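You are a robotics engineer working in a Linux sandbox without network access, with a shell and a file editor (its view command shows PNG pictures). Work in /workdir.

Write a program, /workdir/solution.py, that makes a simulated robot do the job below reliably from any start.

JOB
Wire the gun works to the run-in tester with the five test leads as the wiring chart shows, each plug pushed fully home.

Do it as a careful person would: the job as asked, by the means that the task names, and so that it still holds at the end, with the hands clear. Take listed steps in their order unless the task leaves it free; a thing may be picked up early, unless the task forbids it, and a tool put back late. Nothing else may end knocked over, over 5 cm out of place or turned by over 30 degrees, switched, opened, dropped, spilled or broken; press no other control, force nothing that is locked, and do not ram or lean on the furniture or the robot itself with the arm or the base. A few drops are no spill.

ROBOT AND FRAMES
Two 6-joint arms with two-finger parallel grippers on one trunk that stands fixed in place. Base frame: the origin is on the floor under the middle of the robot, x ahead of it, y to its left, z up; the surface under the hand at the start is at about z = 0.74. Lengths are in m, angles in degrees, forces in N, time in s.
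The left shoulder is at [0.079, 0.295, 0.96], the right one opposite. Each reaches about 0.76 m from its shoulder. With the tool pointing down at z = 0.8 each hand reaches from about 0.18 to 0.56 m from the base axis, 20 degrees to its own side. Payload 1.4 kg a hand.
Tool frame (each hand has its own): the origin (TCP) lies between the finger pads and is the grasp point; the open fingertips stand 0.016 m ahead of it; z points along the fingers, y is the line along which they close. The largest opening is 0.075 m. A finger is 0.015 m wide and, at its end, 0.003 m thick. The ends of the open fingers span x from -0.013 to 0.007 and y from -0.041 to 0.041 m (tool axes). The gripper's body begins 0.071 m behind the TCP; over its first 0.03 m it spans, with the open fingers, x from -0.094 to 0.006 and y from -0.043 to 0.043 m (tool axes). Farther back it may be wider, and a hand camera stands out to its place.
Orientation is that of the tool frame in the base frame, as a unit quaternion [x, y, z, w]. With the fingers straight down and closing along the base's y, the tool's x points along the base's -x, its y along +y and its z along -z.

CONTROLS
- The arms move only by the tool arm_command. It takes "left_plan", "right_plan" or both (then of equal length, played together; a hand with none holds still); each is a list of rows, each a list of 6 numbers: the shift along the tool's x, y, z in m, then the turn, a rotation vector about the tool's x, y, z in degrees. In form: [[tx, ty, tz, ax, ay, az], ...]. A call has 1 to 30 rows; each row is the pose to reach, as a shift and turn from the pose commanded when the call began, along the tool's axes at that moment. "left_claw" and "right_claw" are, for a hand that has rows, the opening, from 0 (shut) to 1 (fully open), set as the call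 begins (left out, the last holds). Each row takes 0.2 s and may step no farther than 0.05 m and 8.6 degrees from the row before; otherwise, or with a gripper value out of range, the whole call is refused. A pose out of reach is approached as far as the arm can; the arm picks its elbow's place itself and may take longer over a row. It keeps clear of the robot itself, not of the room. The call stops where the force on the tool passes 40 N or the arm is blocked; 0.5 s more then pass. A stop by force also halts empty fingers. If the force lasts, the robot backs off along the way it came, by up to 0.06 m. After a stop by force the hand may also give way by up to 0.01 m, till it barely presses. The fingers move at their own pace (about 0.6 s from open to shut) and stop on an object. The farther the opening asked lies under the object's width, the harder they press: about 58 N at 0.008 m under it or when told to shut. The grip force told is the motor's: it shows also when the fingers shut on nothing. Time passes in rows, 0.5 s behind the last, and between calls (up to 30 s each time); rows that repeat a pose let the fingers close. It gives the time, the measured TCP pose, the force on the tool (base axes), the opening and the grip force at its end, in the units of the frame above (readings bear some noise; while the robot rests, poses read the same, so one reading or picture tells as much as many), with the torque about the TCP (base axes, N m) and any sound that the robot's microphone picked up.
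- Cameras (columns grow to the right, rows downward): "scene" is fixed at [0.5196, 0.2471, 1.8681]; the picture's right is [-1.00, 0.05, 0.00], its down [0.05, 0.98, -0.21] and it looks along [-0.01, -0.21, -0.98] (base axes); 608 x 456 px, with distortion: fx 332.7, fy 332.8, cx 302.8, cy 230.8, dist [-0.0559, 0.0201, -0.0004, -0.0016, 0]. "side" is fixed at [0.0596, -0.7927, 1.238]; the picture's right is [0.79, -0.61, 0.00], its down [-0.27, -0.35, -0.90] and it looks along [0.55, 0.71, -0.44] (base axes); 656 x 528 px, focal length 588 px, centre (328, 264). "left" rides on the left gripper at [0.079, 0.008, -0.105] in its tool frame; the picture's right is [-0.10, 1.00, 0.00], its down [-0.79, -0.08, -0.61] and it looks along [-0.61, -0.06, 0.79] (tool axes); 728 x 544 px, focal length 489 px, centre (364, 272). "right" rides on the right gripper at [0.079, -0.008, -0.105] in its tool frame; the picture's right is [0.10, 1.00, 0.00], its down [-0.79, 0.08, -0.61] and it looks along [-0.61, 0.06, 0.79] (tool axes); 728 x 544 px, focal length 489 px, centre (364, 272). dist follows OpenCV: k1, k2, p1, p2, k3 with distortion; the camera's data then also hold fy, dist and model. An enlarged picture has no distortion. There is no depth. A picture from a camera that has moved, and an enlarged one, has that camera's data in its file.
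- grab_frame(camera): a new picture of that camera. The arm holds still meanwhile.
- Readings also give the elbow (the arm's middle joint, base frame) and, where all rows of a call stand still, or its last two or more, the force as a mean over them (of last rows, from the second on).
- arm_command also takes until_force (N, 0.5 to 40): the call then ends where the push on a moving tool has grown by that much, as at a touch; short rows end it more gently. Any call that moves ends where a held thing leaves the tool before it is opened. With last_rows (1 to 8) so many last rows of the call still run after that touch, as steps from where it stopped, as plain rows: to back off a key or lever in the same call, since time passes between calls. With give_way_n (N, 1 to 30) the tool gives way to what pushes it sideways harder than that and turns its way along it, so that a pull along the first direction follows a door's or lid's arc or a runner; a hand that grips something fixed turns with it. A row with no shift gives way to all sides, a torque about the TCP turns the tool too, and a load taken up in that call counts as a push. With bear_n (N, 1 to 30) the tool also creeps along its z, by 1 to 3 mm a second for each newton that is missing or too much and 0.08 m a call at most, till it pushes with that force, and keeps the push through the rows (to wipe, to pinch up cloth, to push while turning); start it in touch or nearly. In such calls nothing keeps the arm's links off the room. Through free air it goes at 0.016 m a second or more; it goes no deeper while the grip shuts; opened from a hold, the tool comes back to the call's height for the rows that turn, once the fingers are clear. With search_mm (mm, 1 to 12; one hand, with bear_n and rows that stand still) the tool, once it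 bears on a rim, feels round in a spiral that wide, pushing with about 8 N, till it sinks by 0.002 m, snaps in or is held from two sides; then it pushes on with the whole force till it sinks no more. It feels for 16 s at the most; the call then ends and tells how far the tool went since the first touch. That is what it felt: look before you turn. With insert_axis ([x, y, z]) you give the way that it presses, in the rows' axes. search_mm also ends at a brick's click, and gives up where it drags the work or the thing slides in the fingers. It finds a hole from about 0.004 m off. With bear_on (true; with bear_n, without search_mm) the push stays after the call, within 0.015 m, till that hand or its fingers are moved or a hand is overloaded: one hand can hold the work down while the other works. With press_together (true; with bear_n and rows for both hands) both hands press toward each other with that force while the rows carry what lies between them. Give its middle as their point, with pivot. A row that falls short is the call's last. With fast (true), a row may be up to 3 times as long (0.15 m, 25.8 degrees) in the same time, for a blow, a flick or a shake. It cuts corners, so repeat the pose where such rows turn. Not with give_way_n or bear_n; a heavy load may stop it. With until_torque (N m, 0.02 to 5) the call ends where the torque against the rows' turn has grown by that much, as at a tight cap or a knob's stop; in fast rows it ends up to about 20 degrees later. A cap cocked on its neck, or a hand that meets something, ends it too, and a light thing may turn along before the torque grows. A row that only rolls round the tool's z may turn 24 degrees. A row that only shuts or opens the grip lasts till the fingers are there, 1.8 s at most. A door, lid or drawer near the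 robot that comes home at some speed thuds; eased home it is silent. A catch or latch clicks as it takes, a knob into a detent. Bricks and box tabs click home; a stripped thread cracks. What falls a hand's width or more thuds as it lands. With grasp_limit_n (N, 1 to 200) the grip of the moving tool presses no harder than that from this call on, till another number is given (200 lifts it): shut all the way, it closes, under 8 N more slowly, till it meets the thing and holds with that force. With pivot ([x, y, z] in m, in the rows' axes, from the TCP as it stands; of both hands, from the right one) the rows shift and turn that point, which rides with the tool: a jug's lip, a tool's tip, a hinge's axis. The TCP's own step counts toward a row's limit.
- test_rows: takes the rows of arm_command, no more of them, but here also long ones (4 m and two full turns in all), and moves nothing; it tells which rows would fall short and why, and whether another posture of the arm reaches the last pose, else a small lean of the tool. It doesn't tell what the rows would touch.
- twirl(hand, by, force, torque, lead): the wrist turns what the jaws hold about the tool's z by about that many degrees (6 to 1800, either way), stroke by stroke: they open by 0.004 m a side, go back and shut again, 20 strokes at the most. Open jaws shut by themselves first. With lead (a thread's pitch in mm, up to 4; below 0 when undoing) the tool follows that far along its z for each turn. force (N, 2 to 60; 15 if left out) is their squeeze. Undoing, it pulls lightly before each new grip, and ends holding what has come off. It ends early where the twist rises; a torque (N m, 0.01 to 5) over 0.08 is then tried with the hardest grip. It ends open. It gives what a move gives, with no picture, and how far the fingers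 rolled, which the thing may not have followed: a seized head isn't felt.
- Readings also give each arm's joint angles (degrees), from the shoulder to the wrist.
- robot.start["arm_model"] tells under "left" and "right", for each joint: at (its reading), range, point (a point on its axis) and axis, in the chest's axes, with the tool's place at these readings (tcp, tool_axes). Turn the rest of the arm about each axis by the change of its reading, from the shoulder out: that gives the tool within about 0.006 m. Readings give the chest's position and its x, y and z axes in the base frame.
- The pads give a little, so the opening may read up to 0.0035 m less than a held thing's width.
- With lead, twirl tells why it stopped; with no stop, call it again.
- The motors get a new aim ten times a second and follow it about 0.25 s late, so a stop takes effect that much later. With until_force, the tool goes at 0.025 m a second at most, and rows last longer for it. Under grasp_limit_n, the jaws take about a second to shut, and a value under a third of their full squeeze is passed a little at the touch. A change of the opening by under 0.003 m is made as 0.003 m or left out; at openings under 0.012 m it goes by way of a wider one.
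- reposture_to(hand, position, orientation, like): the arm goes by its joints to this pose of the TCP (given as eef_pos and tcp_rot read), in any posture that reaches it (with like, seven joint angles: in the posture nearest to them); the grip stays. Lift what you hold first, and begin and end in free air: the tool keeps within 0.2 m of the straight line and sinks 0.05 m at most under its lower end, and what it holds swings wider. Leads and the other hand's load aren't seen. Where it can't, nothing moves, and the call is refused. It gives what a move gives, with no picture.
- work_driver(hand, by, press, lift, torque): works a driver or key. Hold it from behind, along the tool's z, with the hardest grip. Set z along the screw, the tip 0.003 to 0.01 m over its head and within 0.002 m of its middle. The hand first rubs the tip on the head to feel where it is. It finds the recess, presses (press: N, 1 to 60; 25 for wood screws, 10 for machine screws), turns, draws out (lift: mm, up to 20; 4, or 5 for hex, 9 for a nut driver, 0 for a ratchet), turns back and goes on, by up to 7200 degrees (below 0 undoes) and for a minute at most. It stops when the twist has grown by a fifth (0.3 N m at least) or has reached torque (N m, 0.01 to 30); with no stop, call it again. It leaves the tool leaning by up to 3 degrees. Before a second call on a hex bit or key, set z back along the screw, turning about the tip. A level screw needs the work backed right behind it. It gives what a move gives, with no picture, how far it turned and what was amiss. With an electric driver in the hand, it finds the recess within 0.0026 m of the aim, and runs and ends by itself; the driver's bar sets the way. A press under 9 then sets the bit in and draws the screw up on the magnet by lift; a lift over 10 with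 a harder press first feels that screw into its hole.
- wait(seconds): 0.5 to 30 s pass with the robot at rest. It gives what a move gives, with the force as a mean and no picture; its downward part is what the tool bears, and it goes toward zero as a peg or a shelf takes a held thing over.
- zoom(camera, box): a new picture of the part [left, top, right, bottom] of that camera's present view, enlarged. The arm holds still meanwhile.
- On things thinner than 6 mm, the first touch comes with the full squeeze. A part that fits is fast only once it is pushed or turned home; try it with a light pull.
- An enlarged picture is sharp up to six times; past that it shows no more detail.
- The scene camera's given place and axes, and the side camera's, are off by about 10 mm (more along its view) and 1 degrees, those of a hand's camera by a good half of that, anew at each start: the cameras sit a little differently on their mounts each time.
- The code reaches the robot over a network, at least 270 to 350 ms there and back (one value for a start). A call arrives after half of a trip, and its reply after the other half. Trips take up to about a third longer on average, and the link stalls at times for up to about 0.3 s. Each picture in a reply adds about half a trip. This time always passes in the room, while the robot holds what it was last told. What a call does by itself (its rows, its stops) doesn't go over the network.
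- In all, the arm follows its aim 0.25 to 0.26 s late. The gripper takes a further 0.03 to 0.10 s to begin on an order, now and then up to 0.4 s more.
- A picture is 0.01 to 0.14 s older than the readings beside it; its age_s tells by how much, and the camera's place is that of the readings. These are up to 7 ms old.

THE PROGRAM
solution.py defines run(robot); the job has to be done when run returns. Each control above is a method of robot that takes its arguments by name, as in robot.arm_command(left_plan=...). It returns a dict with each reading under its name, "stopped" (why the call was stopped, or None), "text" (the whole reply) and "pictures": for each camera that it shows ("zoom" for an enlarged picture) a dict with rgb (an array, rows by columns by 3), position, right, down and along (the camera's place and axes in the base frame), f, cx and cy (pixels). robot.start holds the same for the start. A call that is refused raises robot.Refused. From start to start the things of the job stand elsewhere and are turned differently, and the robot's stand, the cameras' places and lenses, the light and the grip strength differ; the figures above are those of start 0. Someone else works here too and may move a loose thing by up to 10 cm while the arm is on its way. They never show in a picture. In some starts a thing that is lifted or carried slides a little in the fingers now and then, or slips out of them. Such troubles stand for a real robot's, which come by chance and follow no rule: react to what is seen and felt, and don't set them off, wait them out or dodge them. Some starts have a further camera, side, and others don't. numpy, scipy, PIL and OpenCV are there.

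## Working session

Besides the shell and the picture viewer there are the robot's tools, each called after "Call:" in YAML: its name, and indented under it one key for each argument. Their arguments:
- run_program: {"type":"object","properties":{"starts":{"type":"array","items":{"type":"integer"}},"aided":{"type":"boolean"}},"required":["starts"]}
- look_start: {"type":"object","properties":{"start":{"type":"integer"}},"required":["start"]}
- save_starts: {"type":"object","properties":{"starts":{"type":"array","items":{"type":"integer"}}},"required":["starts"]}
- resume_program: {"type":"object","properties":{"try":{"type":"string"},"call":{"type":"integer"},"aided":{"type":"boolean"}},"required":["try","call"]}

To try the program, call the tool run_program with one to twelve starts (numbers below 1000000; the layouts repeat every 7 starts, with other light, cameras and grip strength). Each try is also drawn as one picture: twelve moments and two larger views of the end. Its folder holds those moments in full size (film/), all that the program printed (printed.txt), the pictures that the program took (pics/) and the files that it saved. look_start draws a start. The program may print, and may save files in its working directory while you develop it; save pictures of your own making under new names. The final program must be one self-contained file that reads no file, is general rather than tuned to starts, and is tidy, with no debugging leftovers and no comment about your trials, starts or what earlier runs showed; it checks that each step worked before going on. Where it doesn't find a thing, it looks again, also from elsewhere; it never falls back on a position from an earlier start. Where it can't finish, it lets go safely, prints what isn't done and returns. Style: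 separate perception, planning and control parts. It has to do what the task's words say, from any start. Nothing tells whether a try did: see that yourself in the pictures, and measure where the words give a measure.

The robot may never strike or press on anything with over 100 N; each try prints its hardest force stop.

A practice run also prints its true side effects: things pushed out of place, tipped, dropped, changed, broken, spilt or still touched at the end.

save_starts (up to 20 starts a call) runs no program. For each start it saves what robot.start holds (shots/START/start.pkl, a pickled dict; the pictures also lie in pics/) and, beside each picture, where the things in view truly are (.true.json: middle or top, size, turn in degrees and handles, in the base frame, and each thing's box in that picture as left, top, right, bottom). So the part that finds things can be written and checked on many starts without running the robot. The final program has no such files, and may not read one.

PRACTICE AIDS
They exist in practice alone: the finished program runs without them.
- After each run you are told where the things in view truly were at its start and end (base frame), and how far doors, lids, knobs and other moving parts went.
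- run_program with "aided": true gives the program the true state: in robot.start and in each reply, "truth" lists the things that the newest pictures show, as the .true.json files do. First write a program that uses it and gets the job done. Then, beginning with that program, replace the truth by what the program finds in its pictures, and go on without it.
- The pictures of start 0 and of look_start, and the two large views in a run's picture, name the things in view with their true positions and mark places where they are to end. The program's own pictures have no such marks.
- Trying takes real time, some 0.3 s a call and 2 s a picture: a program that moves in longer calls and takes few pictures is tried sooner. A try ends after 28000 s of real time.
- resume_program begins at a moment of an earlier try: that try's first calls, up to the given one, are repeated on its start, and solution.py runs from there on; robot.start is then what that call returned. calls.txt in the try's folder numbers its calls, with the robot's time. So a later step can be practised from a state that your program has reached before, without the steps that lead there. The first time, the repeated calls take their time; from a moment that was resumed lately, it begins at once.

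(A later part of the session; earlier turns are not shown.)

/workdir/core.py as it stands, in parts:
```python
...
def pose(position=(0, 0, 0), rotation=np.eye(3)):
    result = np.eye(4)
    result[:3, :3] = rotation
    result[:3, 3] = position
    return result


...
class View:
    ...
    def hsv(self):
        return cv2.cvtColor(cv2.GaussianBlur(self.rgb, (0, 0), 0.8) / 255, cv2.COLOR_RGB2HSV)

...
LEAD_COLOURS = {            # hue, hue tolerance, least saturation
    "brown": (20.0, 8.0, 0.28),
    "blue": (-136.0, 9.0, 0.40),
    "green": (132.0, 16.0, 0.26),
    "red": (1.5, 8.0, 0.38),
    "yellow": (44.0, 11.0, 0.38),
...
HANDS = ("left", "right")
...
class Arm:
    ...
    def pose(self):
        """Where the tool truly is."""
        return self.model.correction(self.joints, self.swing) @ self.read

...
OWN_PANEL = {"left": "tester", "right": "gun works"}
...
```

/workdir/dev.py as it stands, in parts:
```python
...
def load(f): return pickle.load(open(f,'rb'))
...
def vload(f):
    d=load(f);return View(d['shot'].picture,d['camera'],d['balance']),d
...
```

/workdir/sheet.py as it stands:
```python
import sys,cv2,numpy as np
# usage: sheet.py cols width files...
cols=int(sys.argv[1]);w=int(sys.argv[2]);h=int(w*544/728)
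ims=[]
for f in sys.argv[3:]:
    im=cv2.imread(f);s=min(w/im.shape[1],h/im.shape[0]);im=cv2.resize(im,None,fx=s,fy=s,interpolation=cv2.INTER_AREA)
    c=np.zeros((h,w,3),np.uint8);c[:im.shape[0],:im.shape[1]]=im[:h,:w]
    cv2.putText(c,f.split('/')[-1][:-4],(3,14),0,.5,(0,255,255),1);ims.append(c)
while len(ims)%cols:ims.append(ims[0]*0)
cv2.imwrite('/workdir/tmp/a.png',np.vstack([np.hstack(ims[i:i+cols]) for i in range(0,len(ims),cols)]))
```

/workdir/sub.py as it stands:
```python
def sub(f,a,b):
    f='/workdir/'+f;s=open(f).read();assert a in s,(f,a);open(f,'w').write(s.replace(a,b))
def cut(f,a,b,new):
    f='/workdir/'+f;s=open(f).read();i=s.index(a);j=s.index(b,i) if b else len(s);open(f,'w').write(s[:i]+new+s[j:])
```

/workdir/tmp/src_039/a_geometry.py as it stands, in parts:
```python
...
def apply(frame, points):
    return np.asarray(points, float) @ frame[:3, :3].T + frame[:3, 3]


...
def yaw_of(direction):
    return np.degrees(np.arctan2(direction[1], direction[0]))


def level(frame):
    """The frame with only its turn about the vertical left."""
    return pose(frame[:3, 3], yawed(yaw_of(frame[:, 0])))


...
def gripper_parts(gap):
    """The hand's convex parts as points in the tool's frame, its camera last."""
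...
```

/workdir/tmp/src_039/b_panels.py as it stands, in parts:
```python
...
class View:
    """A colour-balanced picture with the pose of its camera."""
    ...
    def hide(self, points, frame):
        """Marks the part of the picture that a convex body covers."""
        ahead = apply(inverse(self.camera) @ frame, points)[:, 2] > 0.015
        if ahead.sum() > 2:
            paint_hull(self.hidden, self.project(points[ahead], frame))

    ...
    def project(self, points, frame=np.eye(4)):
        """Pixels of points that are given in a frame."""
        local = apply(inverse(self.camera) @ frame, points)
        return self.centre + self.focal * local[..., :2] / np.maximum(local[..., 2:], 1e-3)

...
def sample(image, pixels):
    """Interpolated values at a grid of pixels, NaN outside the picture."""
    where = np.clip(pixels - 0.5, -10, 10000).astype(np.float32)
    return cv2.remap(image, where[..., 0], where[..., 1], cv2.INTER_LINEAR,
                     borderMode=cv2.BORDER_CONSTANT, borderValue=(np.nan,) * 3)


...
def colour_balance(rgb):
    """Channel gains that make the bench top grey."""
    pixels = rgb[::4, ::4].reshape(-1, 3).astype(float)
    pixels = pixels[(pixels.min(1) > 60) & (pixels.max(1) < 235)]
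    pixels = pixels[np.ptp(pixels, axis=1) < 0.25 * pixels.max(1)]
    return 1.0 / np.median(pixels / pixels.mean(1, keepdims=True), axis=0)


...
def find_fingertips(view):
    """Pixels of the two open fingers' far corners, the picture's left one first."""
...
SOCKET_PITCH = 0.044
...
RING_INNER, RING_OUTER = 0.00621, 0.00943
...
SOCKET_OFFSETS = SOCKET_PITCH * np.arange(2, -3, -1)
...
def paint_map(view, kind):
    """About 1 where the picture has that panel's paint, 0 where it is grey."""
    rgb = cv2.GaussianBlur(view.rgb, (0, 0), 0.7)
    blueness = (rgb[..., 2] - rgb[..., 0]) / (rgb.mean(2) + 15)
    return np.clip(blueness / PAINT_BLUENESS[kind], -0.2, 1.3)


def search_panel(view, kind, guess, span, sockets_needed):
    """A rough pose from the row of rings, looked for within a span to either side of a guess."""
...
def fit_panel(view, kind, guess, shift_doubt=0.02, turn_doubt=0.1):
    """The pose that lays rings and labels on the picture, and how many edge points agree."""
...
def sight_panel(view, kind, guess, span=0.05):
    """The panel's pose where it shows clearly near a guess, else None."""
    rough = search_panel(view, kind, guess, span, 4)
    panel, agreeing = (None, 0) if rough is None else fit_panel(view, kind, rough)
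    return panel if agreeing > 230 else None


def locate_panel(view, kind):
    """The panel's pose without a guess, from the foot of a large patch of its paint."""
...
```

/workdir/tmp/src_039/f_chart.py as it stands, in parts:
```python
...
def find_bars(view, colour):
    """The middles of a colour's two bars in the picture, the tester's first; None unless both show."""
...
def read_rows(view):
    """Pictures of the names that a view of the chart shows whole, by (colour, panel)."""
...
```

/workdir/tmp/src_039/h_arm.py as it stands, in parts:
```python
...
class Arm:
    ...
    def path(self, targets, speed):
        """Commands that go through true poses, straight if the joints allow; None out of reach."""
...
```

```bash
cd /workdir; sed -n 70,249p src/b_panels.py; cat src/d_calib.py
```

```text
def strongest_rise(profiles, steps):
    """Where each profile rises most steeply, favouring its middle; NaN where it does not."""
    slope = ndimage.gaussian_filter1d(np.nan_to_num(np.gradient(profiles, axis=1)), 1.0, axis=1,
                                      mode="nearest")
    before, here, after = slope[:, :-2], slope[:, 1:-1], slope[:, 2:]
    peaks = np.where((here > before) & (here >= after), here, 0.0)
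    best = np.argmax(peaks * np.exp(-0.5 * (steps[1:-1] / steps[-1]) ** 2), axis=1)
    before, here, after, peak = (a[np.arange(len(best)), best] for a in (before, here, after, peaks))
    fraction = 0.5 * (before - after) / np.minimum(before - 2 * here + after, -1e-9)
    return np.where(peak > 0, steps[best + 1] + fraction * (steps[1] - steps[0]), np.nan)


def find_fingertips(view):
    """Pixels of the two open fingers' far corners, the picture's left one first."""
    grey = cv2.GaussianBlur(view.rgb.max(2), (0, 0), 0.8)
    bench = np.median(grey[: len(grey) // 3])
    dark = cv2.morphologyEx((grey < 0.62 * bench).astype(np.uint8), cv2.MORPH_OPEN, np.ones((3, 3)))
    tips = []
    for columns in (slice(0, int(view.centre[0])), slice(int(view.centre[0]), None)):
        _, parts, stats, _ = cv2.connectedComponentsWithStats(dark[:, columns])
        if len(stats) < 2:
            return None
        rows, cols = np.nonzero(parts == 1 + np.argmax(stats[1:, cv2.CC_STAT_AREA]))
        top = rows < rows.min() + 4
        tips.append([cols[top].mean() + columns.start + 0.5, rows.min() + 0.5])
    return np.array(tips)


# =============================================================================
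# Perception: the two socket panels
# A panel's frame: origin at its middle socket, x into it, y to the left, z up.
# =============================================================================

NOMINAL_BENCH_Z = 0.74
SOCKET_PITCH = 0.044
SOCKET_HEIGHT = 0.036
RING_INNER, RING_OUTER = 0.00621, 0.00943
LABEL_HALF_WIDTH, LABEL_HALF_HEIGHT, LABEL_RISE = 0.02009, 0.00563, 0.0199
PANEL_TOP = 0.03418
TOP_LABEL_HALF_WIDTH, TOP_LABEL_FRONT, TOP_LABEL_BACK = 0.02057, 0.00504, 0.02024
SOCKET_OFFSETS = SOCKET_PITCH * np.arange(2, -3, -1)
PAINT_BLUENESS = {"tester": 0.42, "gun works": -0.85}


def panel_edges():
    """Points on the printed edges: place, way to the paint, face normal, and ring or label."""
    edges = []
    for y in SOCKET_OFFSETS:
        for angle in np.arange(16) * np.pi / 8:
            way = np.cos(angle) * Y + np.sin(angle) * Z
            edges += [(y * Y + RING_OUTER * way, way, -X, True),
                      (y * Y + RING_INNER * way, -way, -X, True)]
        top_middle = (TOP_LABEL_FRONT + TOP_LABEL_BACK) / 2 * X + PANEL_TOP * Z
        labels = [(LABEL_RISE * Z, LABEL_HALF_WIDTH, LABEL_HALF_HEIGHT, Z, -X),
                  (top_middle, TOP_LABEL_HALF_WIDTH, (TOP_LABEL_BACK - TOP_LABEL_FRONT) / 2, X, Z)]
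        for middle, half_width, half_height, up, normal in labels:
            middle = middle + y * Y
            for side in (-1, 1):
                edges += [(middle + t * half_width * Y + side * half_height * up, side * up, normal, False)
                          for t in np.linspace(-0.87, 0.87, 9)]
                edges += [(middle + side * half_width * Y + t * half_height * up, side * Y, normal, False)
                          for t in (-0.6, 0.0, 0.6)]
    return [np.array(column) for column in zip(*edges)]


PANEL_EDGES = panel_edges()


def paint_map(view, kind):
    """About 1 where the picture has that panel's paint, 0 where it is grey."""
    rgb = cv2.GaussianBlur(view.rgb, (0, 0), 0.7)
    blueness = (rgb[..., 2] - rgb[..., 0]) / (rgb.mean(2) + 15)
    return np.clip(blueness / PAINT_BLUENESS[kind], -0.2, 1.3)


def search_panel(view, kind, guess, span, sockets_needed):
    """A rough pose from the row of rings, looked for within a span to either side of a guess."""
    y, z = np.meshgrid(np.arange(span + 0.12, -span - 0.12, -0.001), np.arange(0.07, -0.07, -0.001))
    grid = np.stack([0 * y, y, z], -1)
    paint = np.nan_to_num(sample(paint_map(view, kind), view.project(grid, guess)))
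    radius = np.hypot(*np.mgrid[-12:13, -12:13]) * 0.001
    printed = ((radius > RING_INNER) & (radius < RING_OUTER)) | (radius < 0.0028)
    painted = ~printed & (radius < 0.0125)
    kernel = (painted / painted.sum() - printed / printed.sum()).astype(np.float32)
    response = cv2.filter2D(paint, -1, kernel)
    response *= cv2.filter2D(np.float32(paint > 0.4), -1, np.float32(painted / painted.sum())) > 0.8
    near = np.clip(ndimage.maximum_filter(response, 5), 0, 0.35)
    best = (0.0, None)
    for pitch in SOCKET_PITCH * 1000 * np.arange(0.76, 1.3, 0.03):
        for slope in np.arange(-0.18, 0.19, 0.03):
            steps = np.rint(np.outer(np.arange(-2, 3), [pitch * slope, pitch])).astype(int)
            total = sum(np.roll(near, -step, (0, 1)) for step in steps) * (np.abs(y) <= span)
            if total.max() > best[0]:
                best = (total.max(), np.unravel_index(total.argmax(), total.shape) + steps)
    model, seen = [], []
    for offset, (row, column) in zip(SOCKET_OFFSETS, best[1] if best[0] else []):
        window = np.s_[max(row - 4, 0):row + 5, max(column - 4, 0):column + 5]
        if response[window].size and response[window].max() > 0.15:
            model.append(offset * Y)
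            seen.append(grid[window].reshape(-1, 3)[response[window].argmax()])
    if len(model) < sockets_needed:
        return None
    pixels = view.project(seen, guess)

    def residuals(change):
        return np.r_[(view.project(model, guess @ small_pose(change)) - pixels).ravel(), change[3:] / 0.04]

    return guess @ small_pose(least_squares(residuals, np.zeros(6), x_scale=0.01).x)


def fit_panel(view, kind, guess, shift_doubt=0.02, turn_doubt=0.1):
    """The pose that lays rings and labels on the picture, and how many edge points agree."""
    points, ways, normals, on_ring = PANEL_EDGES
    paint = paint_map(view, kind)
    smooth = cv2.GaussianBlur(view.rgb, (0, 0), 0.7)
    brightest, grey = smooth.max(2), smooth.mean(2)
    facing = (unit(apply(inverse(guess), view.camera[:3, 3]) - points) * normals).sum(1) > 0.25
    pixel = 0.5 * view.focal / 490
    doubt = np.repeat([shift_doubt, turn_doubt], 3)
    change = np.zeros(6)
    for reach in (0.003, 0.002, 0.0012, 0.001):
        panel = guess @ small_pose(change)
        steps = np.linspace(-reach, reach, 25)
        lines = view.project(points[:, None] + steps[:, None] * ways[:, None], panel)
        if reach > 0.0015:
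            profiles = sample(paint, lines)
        else:
            profiles = np.where(on_ring[:, None], sample(brightest, lines), -sample(grey, lines))
        found = points + np.nan_to_num(rise := strongest_rise(profiles, steps))[:, None] * ways
        sides = view.project(found[:, None] + np.array([[-0.001], [0.0013]]) * ways[:, None], panel)
        (inside, outside), (light_inside, light_outside) = sample(paint, sides).T, sample(grey, sides).T
        good = facing & np.isfinite(rise) & (outside > 0.35) & (outside - inside > 0.15)
        good &= on_ring | (light_inside > 1.15 * light_outside)
        if good.sum() < 15:
            return guess, 0
        pixels = view.project(found[good], panel)
        along = view.project((found + 0.001 * np.cross(normals, ways))[good], panel) - pixels
        across = unit(along[:, ::-1] * [-1, 1])

        def misses(values):
            seen = view.project(points[good], guess @ small_pose(values))
            return ((seen - pixels) * across).sum(1) / pixel

        change = robust_fit(misses, change, doubt, 3.0 if reach > 0.0015 else 1.0)
    return guess @ small_pose(change), int((np.abs(misses(change)) < 1.5).sum())


def sight_panel(view, kind, guess, span=0.05):
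    """The panel's pose where it shows clearly near a guess, else None."""
    rough = search_panel(view, kind, guess, span, 4)
    panel, agreeing = (None, 0) if rough is None else fit_panel(view, kind, rough)
    return panel if agreeing > 230 else None


def locate_panel(view, kind):
    """The panel's pose without a guess, from the foot of a large patch of its paint."""
    paint = cv2.morphologyEx(np.uint8(paint_map(view, kind) > 0.55), cv2.MORPH_OPEN, np.ones((7, 7)))
    _, parts, stats, _ = cv2.connectedComponentsWithStats(paint)
    for part in 1 + np.argsort(-stats[1:, cv2.CC_STAT_AREA])[:3]:
        ground = view.on_level(np.argwhere(parts == part)[:, ::-1], NOMINAL_BENCH_Z)
        foot = ground[ground[:, 0] < np.percentile(ground[:, 0], 2) + 0.025]
        guess = pose([foot[:, 0].min(), np.median(foot[:, 1]), NOMINAL_BENCH_Z + SOCKET_HEIGHT])
        panel = sight_panel(view, kind, guess, 0.1) if np.linalg.norm(guess[:2, 3]) < 0.9 else None
        if panel is not None:
            return panel
    return None


def robust_fit(misses, values, doubt, tolerance, rounds=4):
    """Gauss-Newton steps that discount outliers and keep each value within its doubt of zero."""
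    for _ in range(rounds):
        now = misses(values)
        slopes = np.array([misses(values + 1e-3 * d * e) - now
                           for d, e in zip(doubt, np.eye(len(values)))]).T / 1e-3
        weights = 1.0 / (1.0 + (now / tolerance) ** 2)
        normal = slopes.T @ (weights[:, None] * slopes) + np.eye(len(values))
        values = values - doubt * np.linalg.solve(normal, slopes.T @ (weights * now) + values / doubt)
    return values


# =============================================================================
# Perception: where the hands and their cameras truly are
# =============================================================================

HANDS = ("left", "right")
FULL_OPENING = 0.075
JOINT_STIFFNESS = np.array([80.0, 75.0, 65.0, 10.5, 10.0, 9.0])         # N m per radian
FINGERTIP = np.array([0.0065, 0.0015, 0.014])       # its far corner, with the fingers shut


def reported_camera(picture):
    axes = np.c_[picture["right"], picture["down"], picture["along"]]
    return pose(picture["position"], Rotation.from_matrix(axes).as_matrix())


class HandModel:
    """The difference between an arm's readings and the truth: joint offsets, sag, camera mount."""

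    SAG = np.radians([0.035, 0.035, 0.09, 0.5, 0.4, 0.2])       # per N m of load
    PLAY = np.radians([0.1, 0.0, 0.0, 0.15, 0.12, 0.05])
    DOUBT = np.r_[np.radians([0.4, 0.4, 0.4, 1.2, 1.2, 1.2]),
                  np.radians([0.001, 0.02, 0.04, 0.25, 0.25, 0.2]),
                  0.006, 0.006, 0.008, np.radians([0.6, 0.6, 0.6])]

    def __init__(self, kinematics, nominal_mount):
        self.kinematics = kinematics
        self.nominal_mount = nominal_mount
        self.values = np.zeros(len(self.DOUBT))

    @property
    def mount(self):
        return self.nominal_mount @ small_pose(self.values[12:])

    def correction(self, joints, swing=0.0):
        """Takes a read pose to the true one, given the way that the first joint last turned."""
        tool, axes, points = self.kinematics.chain(joints)
        weights = [((points[1] + points[2]) / 2, 13, 2), ((points[2] + points[3]) / 2, 10, 3),
                   (points[3], 4, 3), (points[4], 4, 4), (apply(tool, [-0.035, 0, -0.11]), 8, 6)]
        torque = np.zeros(6)
        for centre, newtons, carriers in weights:
            lever = (centre - points)[:carriers]
            torque[:carriers] += newtons * (axes[:carriers, 1] * lever[:, 0] - axes[:carriers, 0] * lever[:, 1])
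        slack = np.r_[-swing, np.tanh(torque[1:] / 0.1)]
        change = self.values[:6] + (self.SAG + self.values[6:12]) * torque + self.PLAY * slack
        return self.kinematics.chain(joints + np.degrees(change))[0] @ inverse(tool)

    def camera(self, shot):
        """The true pose of the camera for a shot."""
        read = reported_camera(shot.picture)
        return self.correction(shot.joints, shot.swing) @ read @ small_pose(self.values[12:])


class Shot:
    """A hand camera's picture with the arm's state at that time."""

    def __init__(self, arm, picture):
        self.picture, self.hand, self.gap = picture, arm.hand, arm.gap
        self.joints, self.swing = arm.joints, arm.swing


def calibrate(models, panels, sightings, fingertips):
    """Adjusts both hand models and both panels' poses to all that the cameras saw of them."""
    kinds, size = list(panels), len(HandModel.DOUBT)
    doubt = np.r_[np.tile(HandModel.DOUBT, 2), np.tile([0.05, 0.05, 0.05, 0.2], len(kinds))]
    upright = {kind: level(panel) for kind, panel in panels.items()}

    def adopt(values):
        for i, hand in enumerate(HANDS):
            models[hand].values = values[i * size:(i + 1) * size]
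        for kind, (x, y, z, yaw) in zip(kinds, values[2 * size:].reshape(-1, 4)):
            panels[kind] = upright[kind] @ small_pose([x, y, z, 0, 0, yaw])

    def misses(values):
        adopt(values)
        result = [pose_error(models[shot.hand].camera(shot) @ seen, panels[kind])
                  / np.repeat([0.0005, np.radians(0.17)], 3) for shot, kind, seen in sightings]
        for shot, pixels in fingertips:
            corners = (FINGERTIP + shot.gap / 2 * Y) * [[1, -1, 1], [1, 1, 1]]
            view = View(dict(shot.picture, rgb=np.zeros(3)), models[shot.hand].mount, 1.0)
            result.append((view.project(corners) - pixels).ravel() / 1.0)
        return np.concatenate(result)

    values = np.r_[models["left"].values, models["right"].values, np.zeros(4 * len(kinds))]
    for tolerance in (30.0, 5.0, 2.0):
        values = robust_fit(misses, values, doubt, tolerance, rounds=2)
    return np.median(np.abs(misses(values)))
```

```bash
cd /workdir; export OMP_NUM_THREADS=1; ls runs/039_start125 | tr '\n' ' '; python3 sheet.py 4 260 runs/039_start125/p0*.jpg
```

```text
calls.txt film film.png log.txt p000.jpg p000.pkl p001.jpg p001.pkl p002.jpg p002.pkl p003.jpg p003.pkl p004.jpg p004.pkl p005.jpg p005.pkl p006.jpg p006.pkl p007.jpg p007.pkl p008.jpg p008.pkl p009.jpg p009.pkl p010.jpg p010.pkl p011.jpg p011.pkl p012.jpg p012.pkl p013.jpg p013.pkl pics printed.txt solution.py 
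```

View /workdir/tmp/a.png

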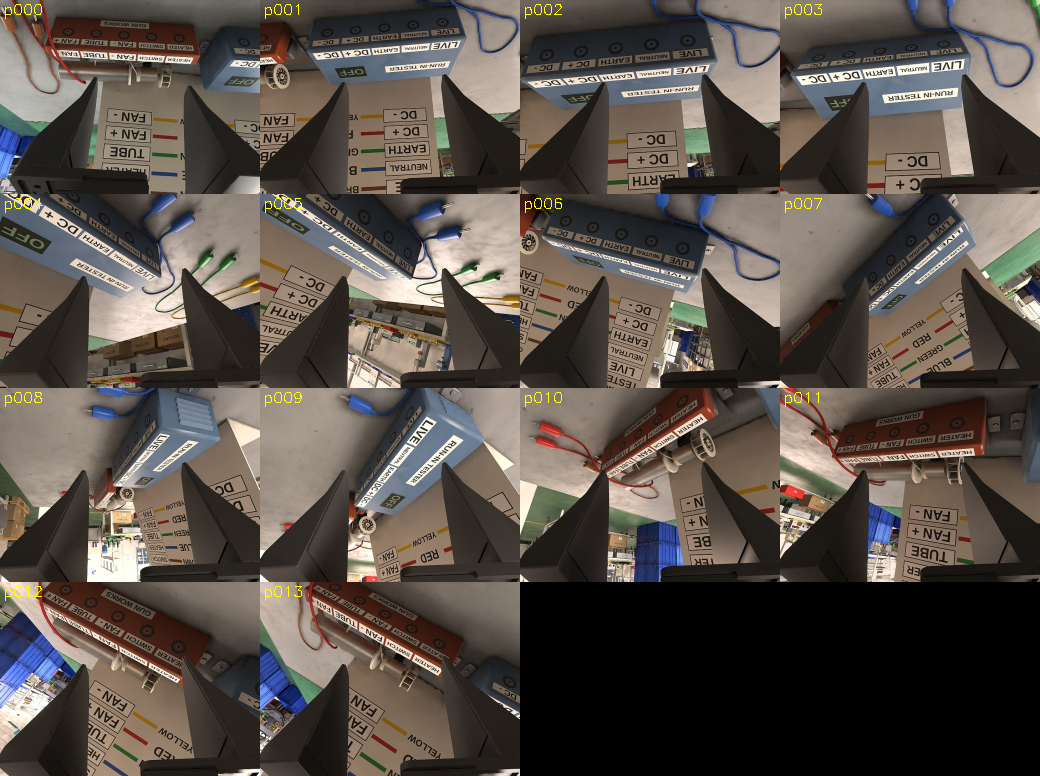

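```bash
cd /workdir; export OMP_NUM_THREADS=1; cat > tmp/t5.py <<'E'
import sys;sys.path.insert(0,'/workdir')
from dev import *
import glob
run=sys.argv[1];F=sorted(glob.glob(f'runs/{run}/p0*.pkl'))[:int(sys.argv[2])]
D=[load(f) for f in F];panels={}
for d,kind in zip(D[:2],('gun works','tester')):
    panels[kind]=level(locate_panel(View(d['shot'].picture,d['camera'],colour_balance(d['shot'].picture['rgb'])),kind))
for hand in HANDS:
    S=[d for d in D[2:] if d['shot'].hand==hand]
    if not S: continue
    bal=np.median([colour_balance(d['shot'].picture['rgb']) for d in S],axis=0);out=[]
    for i,d in enumerate(S):
        kind=OWN_PANEL[hand] if i<8 else [k for k in panels if k!=OWN_PANEL[hand]][0]
        v=View(d['shot'].picture,d['camera'],bal);r=search_panel(v,kind,panels[kind],.05,4)
        g=apply(panels[kind],np.array([[0,y,0] for y in (-.066,-.022,.022,.066)]));px=v.project(g)[None]
        out.append((None if r is None else fit_panel(v,kind,r)[1],round(float(np.nanmedian(sample(paint_map(v,kind),px))),2),int(np.nanmedian(sample(v.rgb.mean(2),px)))))
    print(hand,bal,out)
    fingers=np.percentile([d['shot'].picture['rgb'] for d in S],85,axis=0)
    print('  tips',find_fingertips(View(dict(S[0]['shot'].picture,rgb=fingers),np.eye(4),1.0)).ravel())
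E
python3 tmp/t5.py 039_start125 14; python3 tmp/t5.py 039_start134 26;  python3 tmp/t5.py 039_start132 26; cat src/f_chart.py; python3 sheet.py 4 260 $(ls runs/039_start134/p0*.jpg | tail -12)
```

```text
left [0.923  1.0059 1.0865] [(391, 0.67, 39), (370, 0.66, 43), (None, 0.63, 41), (None, 0.65, 41), (380, 0.71, 42), (320, 0.66, 38), (None, 0.45, 43), (None, 0.52, 45), (None, 0.31, 79), (None, 0.68, 34), (None, 0.84, 40), (None, 0.24, 28)]
  tips [234.3    230.5    518.2419 208.5   ]
left [0.9431 0.9942 1.0714] [(373, 0.8, 51), (375, 0.79, 53), (335, 0.78, 52), (318, 0.74, 43), (334, 0.77, 44), (317, 0.77, 50), (None, 0.62, 49), (None, 0.67, 52), (244, 0.47, 38), (330, 0.79, 39), (260, 0.86, 39), (285, 0.91, 42)]
  tips [232.0405 209.5    511.3649 184.5   ]
right [0.9499 0.992  1.0631] [(351, 0.94, 36), (349, 0.86, 35), (260, 0.89, 37), (244, 0.9, 31), (307, 0.86, 33), (307, 0.88, 29), (None, 0.34, 56), (None, 0.42, 45), (None, 0.71, 37), (360, 0.71, 39), (289, 0.76, 37), (358, 0.88, 35)]
  tips [209.0161 205.5    486.2188 230.5   ]
left [0.9655 1.002  1.0416] [(387, 0.89, 49), (395, 0.89, 51), (361, 0.9, 56), (339, 0.87, 54), (370, 0.89, 51), (318, 0.88, 42), (None, 0.73, 50), (None, 0.73, 53), (326, 0.86, 43), (344, 0.79, 45), (334, 0.52, 39), (339, 0.52, 36)]
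  tips [234.0789 222.5    513.5    200.5   ]
right [1.0147 1.     0.9863] [(353, 0.99, 46), (355, 0.88, 50), (277, 0.93, 52), (262, 0.97, 48), (331, 0.91, 46), (319, 0.96, 46), (None, 0.63, 59), (None, 0.64, 55), (348, 0.89, 52), (362, 0.92, 55), (331, 0.92, 49), (386, 0.91, 55)]
  tips [214.0455 207.5    508.4756 236.5   ]


# =============================================================================
# Perception: the wiring chart
# Each row has a socket's name, two bars in a lead's colour, and a socket's name.
# The names are compared, as pictures, with the labels on the panels.
# =============================================================================

NAME_SPANS = {"tester": (-2.71, -1.41), "gun works": (1.52, 2.83)}      # with the bars' middles at -1 and 1
NAME_HALF_HEIGHT = 0.3      # in rows
PATCH_SHAPE = (52, 200)
WORD_SIZE = (96, 20)


def word_picture(patch):
    """The print on a light patch, cut out and normalised; None where part of it is missing."""
    ink = np.clip(1 - patch / np.percentile(patch, 85), 0, 1)
    if np.isnan(patch).any() or np.percentile(ink, 97) < 0.15:
        return None
    dark = ink > 0.55 * np.percentile(ink, 97)
    rows, columns = np.flatnonzero(dark.mean(1) > 0.08), np.flatnonzero(dark.mean(0) > 0.05)
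    if len(rows) < 10 or len(columns) < 10:
        return None
    word = cv2.resize(ink[rows[0]:rows[-1] + 1, columns[0]:columns[-1] + 1], WORD_SIZE, interpolation=cv2.INTER_AREA)
    word = cv2.GaussianBlur(word, (0, 0), 1.2)
    return unit((word - word.mean()).ravel())


def read_labels(sightings):
    """Pictures of a panel's five labels, from (view, the panel's pose in it) pairs."""
    y, z = np.meshgrid(np.linspace(0.95, -0.95, PATCH_SHAPE[1]) * LABEL_HALF_WIDTH,
                       np.linspace(0.85, -0.85, PATCH_SHAPE[0]) * LABEL_HALF_HEIGHT + LABEL_RISE)
    labels = []
    for offset in SOCKET_OFFSETS:
        grid = np.stack([0 * y, y + offset, z], -1)
        patches = [sample(view.rgb.mean(2), view.project(grid, panel)) for view, panel in sightings]
        patches = [patch / np.percentile(patch, 85) for patch in patches if not np.isnan(patch).any()]
        label = word_picture(np.median(patches, axis=0)) if patches else None
        labels.append(np.zeros(np.prod(WORD_SIZE)) if label is None else label)
    return np.array(labels)


def find_bars(view, colour):
    """The middles of a colour's two bars in the picture, the tester's first; None unless both show."""
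    paper = np.float32((view.hsv[..., 1] < 0.26) & (view.hsv[..., 2] > 0.2) & (view.hidden == 0))
    solid = cv2.morphologyEx(np.uint8(lead_mask(view, colour)), cv2.MORPH_OPEN, np.ones((3, 3)))
    bars = []
    for outline in cv2.findContours(solid, cv2.RETR_EXTERNAL, cv2.CHAIN_APPROX_NONE)[0]:
        middle, sides, angle = cv2.minAreaRect(outline)
        along, across = yawed(angle + 90 * (sides[1] > sides[0]))[:2, :2].T
        beside = (middle + np.outer(np.linspace(-0.4, 0.4, 9), max(sides) * along)[:, None]
                  + np.outer([-1, 1], (min(sides) / 2 + 4) * across))
        if max(sides) > max(15, 2.5 * min(sides)) and np.nan_to_num(sample(paper, beside)).mean() > 0.8:
            bars.append((np.add(middle, 0.5), max(sides), along))
    pairs = [(first, second) for first, length, along in bars for second, other, _ in bars
             if first[0] > second[0] and 0.65 < length / other < 1.55
             and 0.9 < np.linalg.norm(first - second) / (length + other) < 2.2
             and abs(unit(first - second) @ along) > 0.98]
    return pairs[0] if len(pairs) == 1 else None


def read_rows(view):
    """Pictures of the names that a view of the chart shows whole, by (colour, panel)."""
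    bars = {colour: pair for colour in LEAD_COLOURS if (pair := find_bars(view, colour))}
    ordered = sorted(bars, key=lambda colour: -np.mean(bars[colour], axis=0)[1])
    for colours in filter(lambda colours: len(colours) > 3, (ordered, ordered[1:], ordered[:-1])):
        seen = np.array([bars[colour] for colour in colours])
        drawn = np.dstack(np.meshgrid([-1.0, 1.0], np.arange(len(colours))))
        sheet = cv2.findHomography(drawn.reshape(-1, 2), seen.reshape(-1, 2))[0]
        if sheet is not None and np.abs(cv2.perspectiveTransform(drawn, sheet) - seen).max() < 1.0:
            break
    else:
        return {}
    grey, names = np.where(view.hidden > 0, np.nan, view.rgb.mean(2)), {}
    for colour, kind in product(ordered, NAME_SPANS):
        row = ordered.index(colour) - ordered.index(colours[0])
        grid = np.dstack(np.meshgrid(np.linspace(*NAME_SPANS[kind], PATCH_SHAPE[1]),
                                     np.linspace(-1, 1, PATCH_SHAPE[0]) * NAME_HALF_HEIGHT + row))
        names[colour, kind] = word_picture(sample(grey, cv2.perspectiveTransform(grid, sheet)))
    return {end: name for end, name in names.items() if name is not None}


def match_names(readings, labels):
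    """For each lead and panel the socket's number, or None while the readings leave a doubt.

    Each socket takes one plug, so one unclear name on a panel follows from the other four.
    """
    wiring = {colour: {} for colour in LEAD_COLOURS}
    for kind, pictures in labels.items():
        likeness = np.array([np.max([pictures @ names[colour, kind] for names in readings if (colour, kind) in names]
                                    or [np.zeros(len(pictures))], axis=0) for colour in LEAD_COLOURS])
        rows, numbers = linear_sum_assignment(likeness, maximize=True)
        clear = likeness[rows, numbers] > np.maximum(np.sort(likeness, axis=1)[:, -2] + 0.15, 0.7)
        note("names", kind, likeness[rows, numbers].round(2))
        if clear.sum() < len(clear) - 1:
            return None
        for colour, number in zip(LEAD_COLOURS, numbers):
            wiring[colour][kind] = int(number)
    return wiring
```

View /workdir/tmp/a.png

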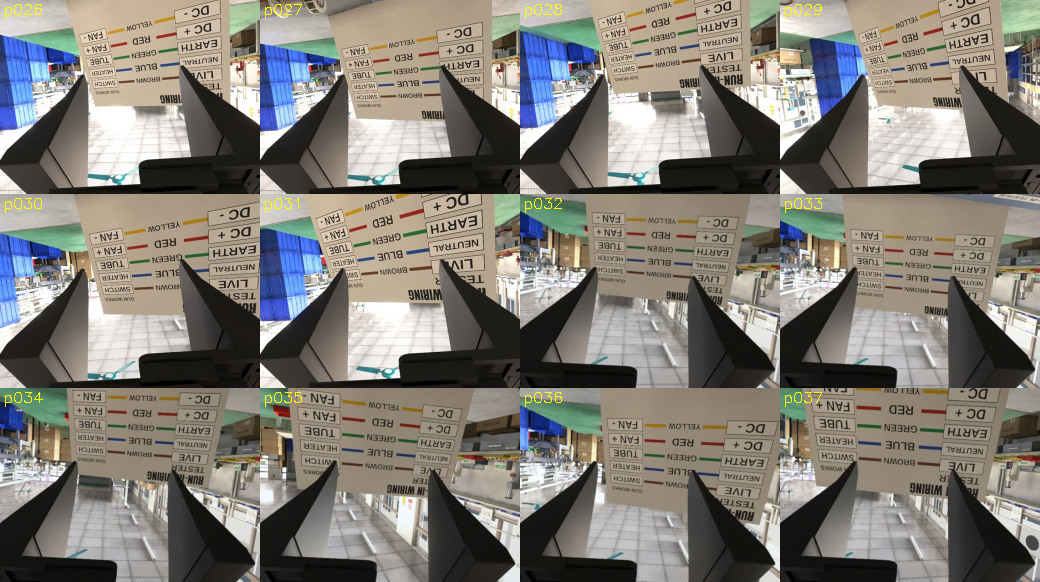

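```bash
cd /workdir; export OMP_NUM_THREADS=1; grep "> names" runs/039_start134/log.txt | head -30 | cut -c1-80; cat > tmp/t6.py <<'E'
import sys;sys.path.insert(0,'/workdir')
from dev import *
for k in range(26,38):
    v,d=vload(f'runs/039_start134/p{k:03d}.pkl')
    for part in gripper_parts(d['shot'].gap)[:-1]: v.hide(part,d['tool'])
    print(k,[c for c in LEAD_COLOURS if find_bars(v,c)],len(read_rows(v)),'paper hsv',np.median(v.hsv[20:60,330:400].reshape(-1,3),axis=0).round(2))
ims=[]
for k,kind in ((10,'gun works'),(11,'gun works'),(12,'gun works'),(13,'gun works'),(4,'tester'),(8,'tester')):
    v,d=vload(f'runs/039_start125/p{k:03d}.pkl');v=View(d['shot'].picture,d['camera'],[0.923,1.0059,1.0865])
    p=paint_map(v,kind)[:300];ims.append(cv2.resize(np.uint8(np.clip((p+.2)/1.5*255,0,255)),None,fx=.7,fy=.7,interpolation=cv2.INTER_AREA))
cv2.imwrite('tmp/a.png',np.vstack([np.hstack(ims[i:i+2]) for i in range(0,6,2)]))
E
python3 tmp/t6.py
```

```text
    > names gun works [0.79 0.09 0.67 0.47 0.49]
    > names gun works [0.79 0.09 0.67 0.47 0.49]
    > names gun works [0.79 0.09 0.7  0.47 0.49]
    > names gun works [0.79 0.09 0.7  0.53 0.51]
    > names gun works [0.79 0.09 0.7  0.53 0.51]
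    > names gun works [0.79 0.09 0.7  0.53 0.51]
    > names gun works [0.79 0.09 0.7  0.53 0.51]
    > names gun works [0.79 0.09 0.7  0.53 0.51]
    > names gun works [0.79 0.09 0.7  0.53 0.51]
    > names gun works [0.79 0.09 0.7  0.53 0.51]
    > names gun works [0.79 0.09 0.7  0.53 0.51]
    > names gun works [0.79 0.1  0.7  0.53 0.51]
26 ['brown', 'blue', 'green', 'red', 'yellow'] 8 paper hsv [36.45  0.12  0.74]
27 ['brown', 'blue', 'green', 'red', 'yellow'] 0 paper hsv [35.78  0.13  0.67]
28 ['brown', 'blue', 'green', 'red'] 7 paper hsv [37.1   0.12  0.7 ]
29 ['brown', 'blue', 'green', 'red', 'yellow'] 7 paper hsv [36.73  0.11  0.67]
30 ['blue', 'green', 'red', 'yellow'] 0 paper hsv [35.58  0.13  0.65]
31 ['brown', 'blue', 'green', 'red'] 5 paper hsv [37.95  0.12  0.7 ]
32 ['brown', 'blue', 'green', 'red', 'yellow'] 8 paper hsv [35.23  0.11  0.56]
33 ['brown', 'blue', 'green', 'red', 'yellow'] 6 paper hsv [34.59  0.11  0.59]
34 ['brown', 'blue', 'green', 'red', 'yellow'] 10 paper hsv [36.45  0.11  0.55]
35 ['brown', 'blue', 'green', 'red', 'yellow'] 8 paper hsv [36.06  0.11  0.53]
36 ['blue', 'green', 'red', 'yellow'] 8 paper hsv [35.75  0.11  0.57]
37 ['brown', 'blue', 'green', 'red'] 6 paper hsv [35.72  0.1   0.54]
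```

View /workdir/tmp/a.png

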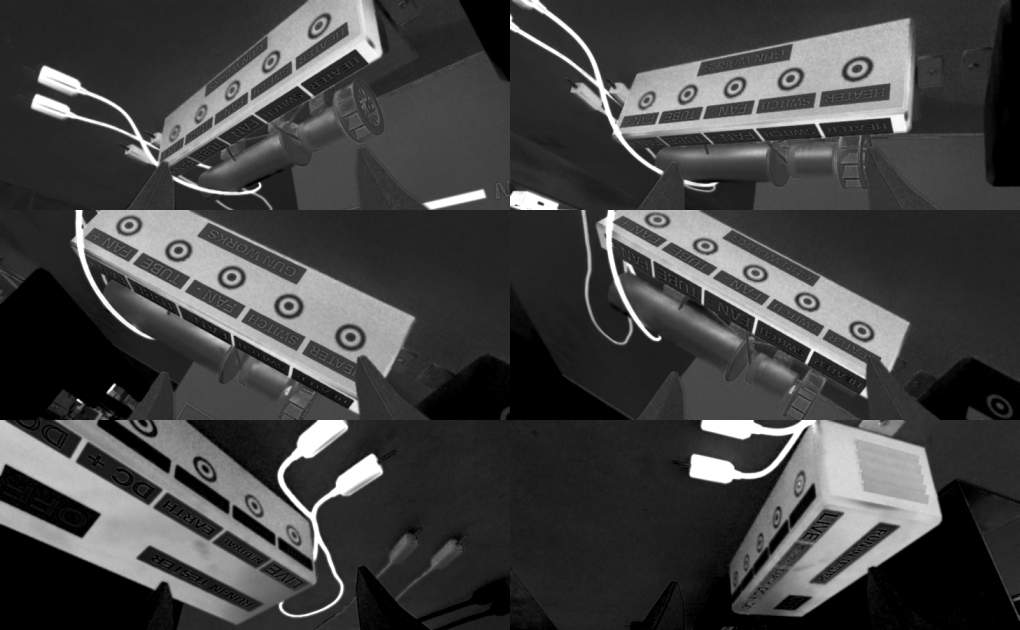

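```bash
cd /workdir; export OMP_NUM_THREADS=1; cat > tmp/t7.py <<'E'
import sys;sys.path.insert(0,'/workdir')
from dev import *
import glob
def survey_data(run):
    F=sorted(glob.glob(f'runs/{run}/p0*.pkl'))[:26];D=[load(f) for f in F];panels={}
    for d,kind in zip(D[:2],('gun works','tester')):
        panels[kind]=level(locate_panel(View(d['shot'].picture,d['camera'],colour_balance(d['shot'].picture['rgb'])),kind))
    V=[]
    for hand in HANDS:
        S=[d for d in D[2:] if d['shot'].hand==hand]
        if not S: continue
        bal=np.median([colour_balance(d['shot'].picture['rgb']) for d in S],axis=0)
        for i,d in enumerate(S):
            V.append((hand,OWN_PANEL[hand] if i<8 else [k for k in panels if k!=OWN_PANEL[hand]][0],View(d['shot'].picture,d['camera'],bal)))
    return panels,V
if __name__=='__main__':
  rows=[]
  for run in ('039_start125','039_start134'):
    panels,V=survey_data(run);print(run,{k:(p[:3,3].round(3),round(yaw_of(p[:,0]),1)) for k,p in panels.items()})
    for hand,kind,v in V:
        P=sight_panel(v,kind,panels[kind])
        if P is not None:
            print('  ',hand,kind,P[:3,3].round(3),round(yaw_of(P[:,0]),1))
            if kind=='gun works':
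                y,z=np.meshgrid(np.linspace(.115,-.115,700),np.linspace(.03,.008,50));g=np.nan_to_num(sample(v.rgb.mean(2),v.project(np.stack([0*y,y,z],-1),P)));rows.append(np.uint8(np.clip(g/np.percentile(g,90)*220,0,255)))
  cv2.imwrite('tmp/a.png',np.vstack(rows))
E
python3 tmp/t7.py
```

```text
039_start125 {'gun works': (array([ 0.482, -0.136,  0.777]), np.float64(3.3)), 'tester': (array([0.469, 0.169, 0.773]), np.float64(-1.4))}
   left tester [0.468 0.127 0.774] -1.3
   left tester [0.471 0.126 0.777] -1.1
   left tester [0.467 0.127 0.773] -1.5
   left tester [0.469 0.126 0.773] -1.3
039_start134 {'gun works': (array([ 0.468, -0.163,  0.767]), np.float64(-0.1)), 'tester': (array([0.47 , 0.124, 0.768]), np.float64(2.8))}
   left tester [0.47  0.127 0.768] 3.0
   left tester [0.47  0.125 0.769] 3.4
   left tester [0.471 0.121 0.767] 3.3
   left tester [0.472 0.121 0.766] 2.5
   left tester [0.47  0.125 0.77 ] 2.0
   left tester [0.473 0.086 0.77 ] 2.4
   left gun works [ 0.474 -0.195  0.77 ] 2.7
   left gun works [ 0.47  -0.153  0.769] 2.5
   left gun works [ 0.47  -0.199  0.772] 2.1
   left gun works [ 0.47  -0.2    0.772] 2.5
   right gun works [ 0.47  -0.162  0.768] -0.1
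   right gun works [ 0.47  -0.161  0.772] -0.3
   right gun works [ 0.466 -0.204  0.769] -0.5
   right gun works [ 0.467 -0.205  0.763] -0.1
   right gun works [ 0.47  -0.16   0.764] 0.2
   right gun works [ 0.473 -0.163  0.767] 0.1
   right tester [0.473 0.115 0.767] 0.1
   right tester [0.471 0.116 0.764] 0.4
   right tester [0.469 0.116 0.766] 0.2
```

View /workdir/tmp/a.png

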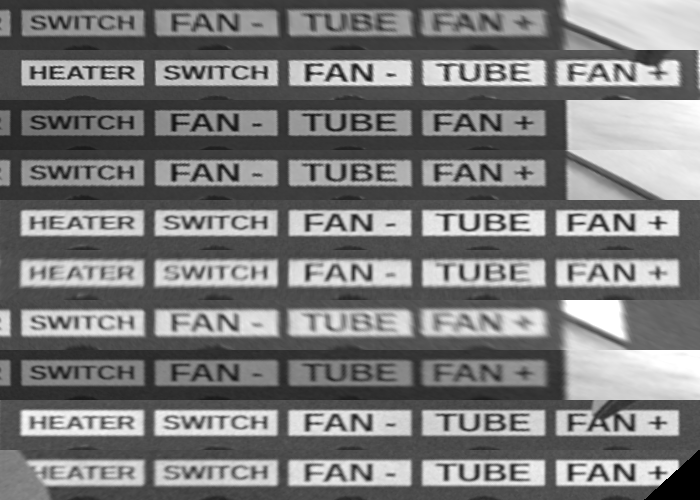

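```bash
cd /workdir; export OMP_NUM_THREADS=1; cat > tmp/t8.py <<'E'
import sys;sys.path.insert(0,'/workdir/tmp')
from t7 import *
panels,V=survey_data('039_start125');ims=[]
for i in (8,9,10,11):
    hand,kind,view=V[i];guess=panels[kind];span=.1
    y,z=np.meshgrid(np.arange(span+.12,-span-.12,-.001),np.arange(.07,-.07,-.001));grid=np.stack([0*y,y,z],-1)
    paint=np.nan_to_num(sample(paint_map(view,kind),view.project(grid,guess)));ims.append(np.uint8(np.clip((paint+.2)/1.5*255,0,255)))
    r=search_panel(view,kind,guess,.1,4);print(None if r is None else (r[:3,3],fit_panel(view,kind,r)[1]))
cv2.imwrite('tmp/a.png',np.vstack([np.hstack(ims[:2]),np.hstack(ims[2:])]))
E
python3 tmp/t8.py; for d in runs/0*_start*; do [ -f $d/p025.pkl ] && grep -q "WIRING" $d/log.txt && echo -n "${d#runs/} "; done
```

```text
None
None
None
None
029_start0 029_start1 029_start2 029_start3 029_start4 029_start5 029_start6 032_start100 032_start101 032_start102 032_start103 032_start104 032_start105 032_start106 032_start107 032_start108 032_start109 032_start110 032_start112 038_start113 038_start114 038_start115 038_start116 038_start117 038_start118 038_start119 038_start120 038_start121 038_start122 038_start123 038_start124 039_start126 039_start127 039_start128 039_start129 039_start130 039_start131 039_start132 039_start133 039_start135 039_start136 grep: runs/005_start0/log.txt: No such file or directory
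grep: runs/005_start3/log.txt: No such file or directory
grep: runs/005_start8/log.txt: No such file or directory
```

View /workdir/tmp/a.png

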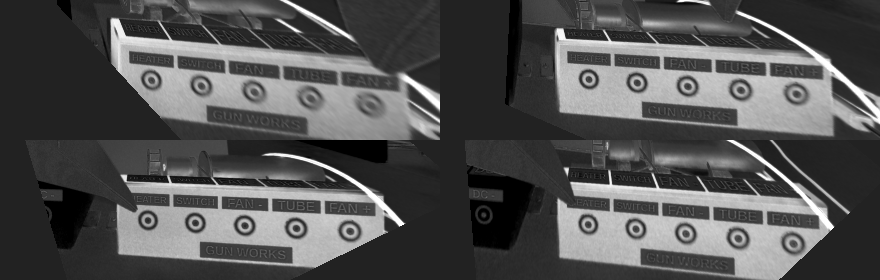

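```bash
cd /workdir; export OMP_NUM_THREADS=1; cat > tmp/e6.py <<'E'
import sys;sys.path.insert(0,'/workdir')
from sub import *
cut('src/b_panels.py','def search_panel(','    pixels = view.project(seen, guess)','''def ring_response(paint, size):
    """How much each place in a paint map of millimetre cells looks like a socket of so many times its size."""
    radius = np.hypot(*np.mgrid[-16:17, -16:17]) * 0.001 / size
    printed = ((radius > RING_INNER) & (radius < RING_OUTER)) | (radius < 0.0028)
    painted = ~printed & (radius < 0.0125)
    contrast = cv2.filter2D(paint, -1, np.float32(painted / painted.sum() - printed / printed.sum()))
    return contrast * (cv2.filter2D(np.float32(paint > 0.4), -1, np.float32(painted / painted.sum())) > 0.8)


def search_panel(view, kind, guess, span):
    """A rough pose from the row of rings, looked for within a span to either side of a guess."""
    y, z = np.meshgrid(np.arange(span + 0.13, -span - 0.13, -0.001), np.arange(0.07, -0.07, -0.001))
    grid = np.stack([0 * y, y, z], -1)
    paint = np.nan_to_num(sample(paint_map(view, kind), view.project(grid, guess)))
    response = np.max([ring_response(paint, size) for size in (0.78, 0.88, 1.0, 1.13, 1.28)], axis=0)
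    near = np.clip(ndimage.maximum_filter(response, 9), 0, 0.35)
    best = (0.0, None)
    for pitch, slope in product(SOCKET_PITCH * 1000 * np.arange(0.72, 1.4, 0.03), np.arange(-0.21, 0.22, 0.03)):
        steps = np.rint(np.outer(np.arange(-2, 3), [pitch * slope, pitch])).astype(int)
        total = sum(np.roll(near, -step, (0, 1)) for step in steps) * (np.abs(y) <= span)
        if total.max() > best[0]:
            best = (total.max(), np.unravel_index(total.argmax(), total.shape) + steps)
    model, seen = [], []
    for offset, (row, column) in zip(SOCKET_OFFSETS, best[1] if best[0] else []):
        window = np.s_[max(row - 6, 0):row + 7, max(column - 6, 0):column + 7]
        if response[window].size and response[window].max() > 0.15:
            model.append(offset * Y)
            seen.append(grid[window].reshape(-1, 3)[response[window].argmax()])
    if len(model) < len(SOCKET_OFFSETS) - 1:
        return None
''')
cut('src/b_panels.py','def sight_panel(','def locate_panel(','''def bare_ends(view, kind, panel):
    """How many of a panel's two outer sockets would lie where the view shows no paint."""
    circle = 0.012 * np.array([[0, np.cos(angle), np.sin(angle)] for angle in np.arange(12) * np.pi / 6])
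    points = SOCKET_OFFSETS[[0, -1], None, None] * Y + circle
    return ((sample(paint_map(view, kind), view.project(points, panel)) < 0.3).mean(1) > 0.4).sum()


def sight_panel(view, kind, guess, span=0.09):
    """The panel's pose where it shows clearly near a guess, else None.

    The sockets look alike, so the pose has to fit clearly better than those a socket to either side.
    """
    rough = search_panel(view, kind, guess, span)
    if rough is None:
        return None
    rough, _ = fit_panel(view, kind, rough)
    fits = [fit_panel(view, kind, rough @ pose(step * SOCKET_PITCH * Y)) for step in (-1, 0, 1)]
    scores = [agreeing - 60 * bare_ends(view, kind, panel) for panel, agreeing in fits]
    panel, agreeing = fits[np.argmax(scores)]
    return panel if agreeing > 230 and max(scores) > np.median(scores) + 40 else None


''')
sub('src/b_panels.py','sight_panel(view, kind, guess, 0.1) if','sight_panel(view, kind, guess) if')
sub('src/b_panels.py','def sight_panel(view, kind, guess, span=0.09):','def sight_panel(view, kind, guess):')
sub('src/b_panels.py','rough = search_panel(view, kind, guess, span)','rough = search_panel(view, kind, guess)')
sub('src/b_panels.py','def search_panel(view, kind, guess, span):','def search_panel(view, kind, guess, span=0.1):')
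E
python3 tmp/e6.py; ./build.sh; cat > tmp/t9.py <<'E'
import sys;sys.path.insert(0,'/workdir/tmp')
from t7 import *
import core
TRUE={'tester':.125,'gun works':-.155}
for run in sys.argv[1:]:
    try: panels,V=survey_data(run)
    except Exception as e: print(run,'DISCOVERY FAILED',repr(e)[:50]);continue
    s=''
    for i,(hand,kind,v) in enumerate(V):
        P=sight_panel(v,kind,panels[kind]);s+=(' ' if i in(8,12,20) else '')+('.' if P is None else 'X' if abs(P[1,3]-TRUE[kind])>.028 else 'o')
    print(run,s,[round(panels[k][1,3]-TRUE[k],3) for k in TRUE],flush=True)
E
R=$(for d in runs/03[289]_start*; do [ -f $d/p013.pkl ] && grep -q "picture 0$" $d/log.txt && echo ${d#runs/}; done); time (echo $R | xargs -n 9 -P 2 python3 tmp/t9.py | sed 's/np.float64//g' | sort)
```

```text
032_start100 oooooo.. .ooo oooooo.. oooo [(0.001), (0.009)]
032_start101 oooooo.. .ooo oooooo.o oooo [(-0.008), (0.006)]
032_start102 oooooo.. oooo oooooo.. .ooo [(-0.005), (-0.001)]
032_start103 ooooo... oooo oooooo.o .ooo [(-0.005), (-0.002)]
032_start104 oo.ooo.. oooo oooooo.. .ooo [(-0.009), (0.013)]
032_start105 oooooo.. oooo ooooo... oooo [(-0.007), (-0.009)]
032_start106 oo.ooo.. oooo oooooo.. .ooo [(-0.006), (-0.006)]
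032_start107 oooooo.. .ooo oooooo.. .ooo [(-0.001), (0.012)]
032_start108 oooooo.. oooo oooooo.. oooo [(-0.003), (0.008)]
032_start109 oooooo.o oooo oooooo.. oooo [(0.001), (-0.003)]
032_start110 oo.oo... oooo oooooo.. .ooo [(-0.005), (-0.007)]
032_start112 oo.ooo.. oooo ooooo... .ooo [(-0.016), (-0.004)]
038_start113 oooooo.. oooo oo.ooo.. oooo [(-0.005), (0.005)]
038_start114 oooooo.o oooo oo.oo... .o.o [(0.003), (0.004)]
038_start115 oo.oo... .ooo ooooo... oooo [(-0.0), (0.002)]
038_start116 oooooo.. oooo ooooo... .ooo [(-0.0), (0.002)]
038_start117 oo.ooo.. ooo. oooooo.. .ooo [(-0.019), (-0.007)]
038_start118 oooooo.. oooo oooooo.. oooo [(-0.004), (0.005)]
038_start119 oo..oo.. oooo ooooo... .ooo [(-0.014), (-0.007)]
038_start120 oooooo.. oooo oooooo.. .ooo [(-0.002), (-0.006)]
038_start121 oooooo.. .ooo oooooo.. oooo [(0.002), (0.009)]
038_start122 oooooo.. oooo oooooo.. .ooo [(-0.008), (0.011)]
038_start123 oooooo.. oooo oooooo.. oooo [(-0.004), (0.003)]
038_start124 ooooooo. .ooo ooo.ooo. ..oo [(-0.008), (0.002)]
039_start125 oo..o... oooo [(0.0), (0.019)]
039_start126 oooooo.. oooo ooooo... .ooo [(-0.006), (-0.006)]
039_start127 oooooo.o oo.o oooooo.. .ooo [(0.0), (-0.006)]
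039_start128 oooooo.. oooo ooooo... .ooo [(-0.001), (0.005)]
039_start129 oooooo.. oooo oo.ooo.. .ooo [(-0.004), (0.009)]
039_start130 oo.oo... oooo oooooo.. oooo [(0.001), (-0.001)]
039_start131 oooXoo.. oooo ooooo... .ooo [(-0.018), (-0.003)]
039_start132 oooooo.. oooo oo.ooo.. oooo [(-0.0), (0.007)]
039_start133 ooooo... oooo oooooo.. .ooo [(-0.002), (-0.003)]
039_start134 oooooo.. oo.. oooooo.. .ooo [(-0.001), (-0.008)]
039_start135 oo.ooo.. .ooo oo.oo... .o.o [(0.004), (0.004)]
039_start136 ooooo... .ooo oo.ooo.. oooo [(0.001), (0.011)]
real	1m57.441s
user	3m46.199s
sys	0m1.267s
```

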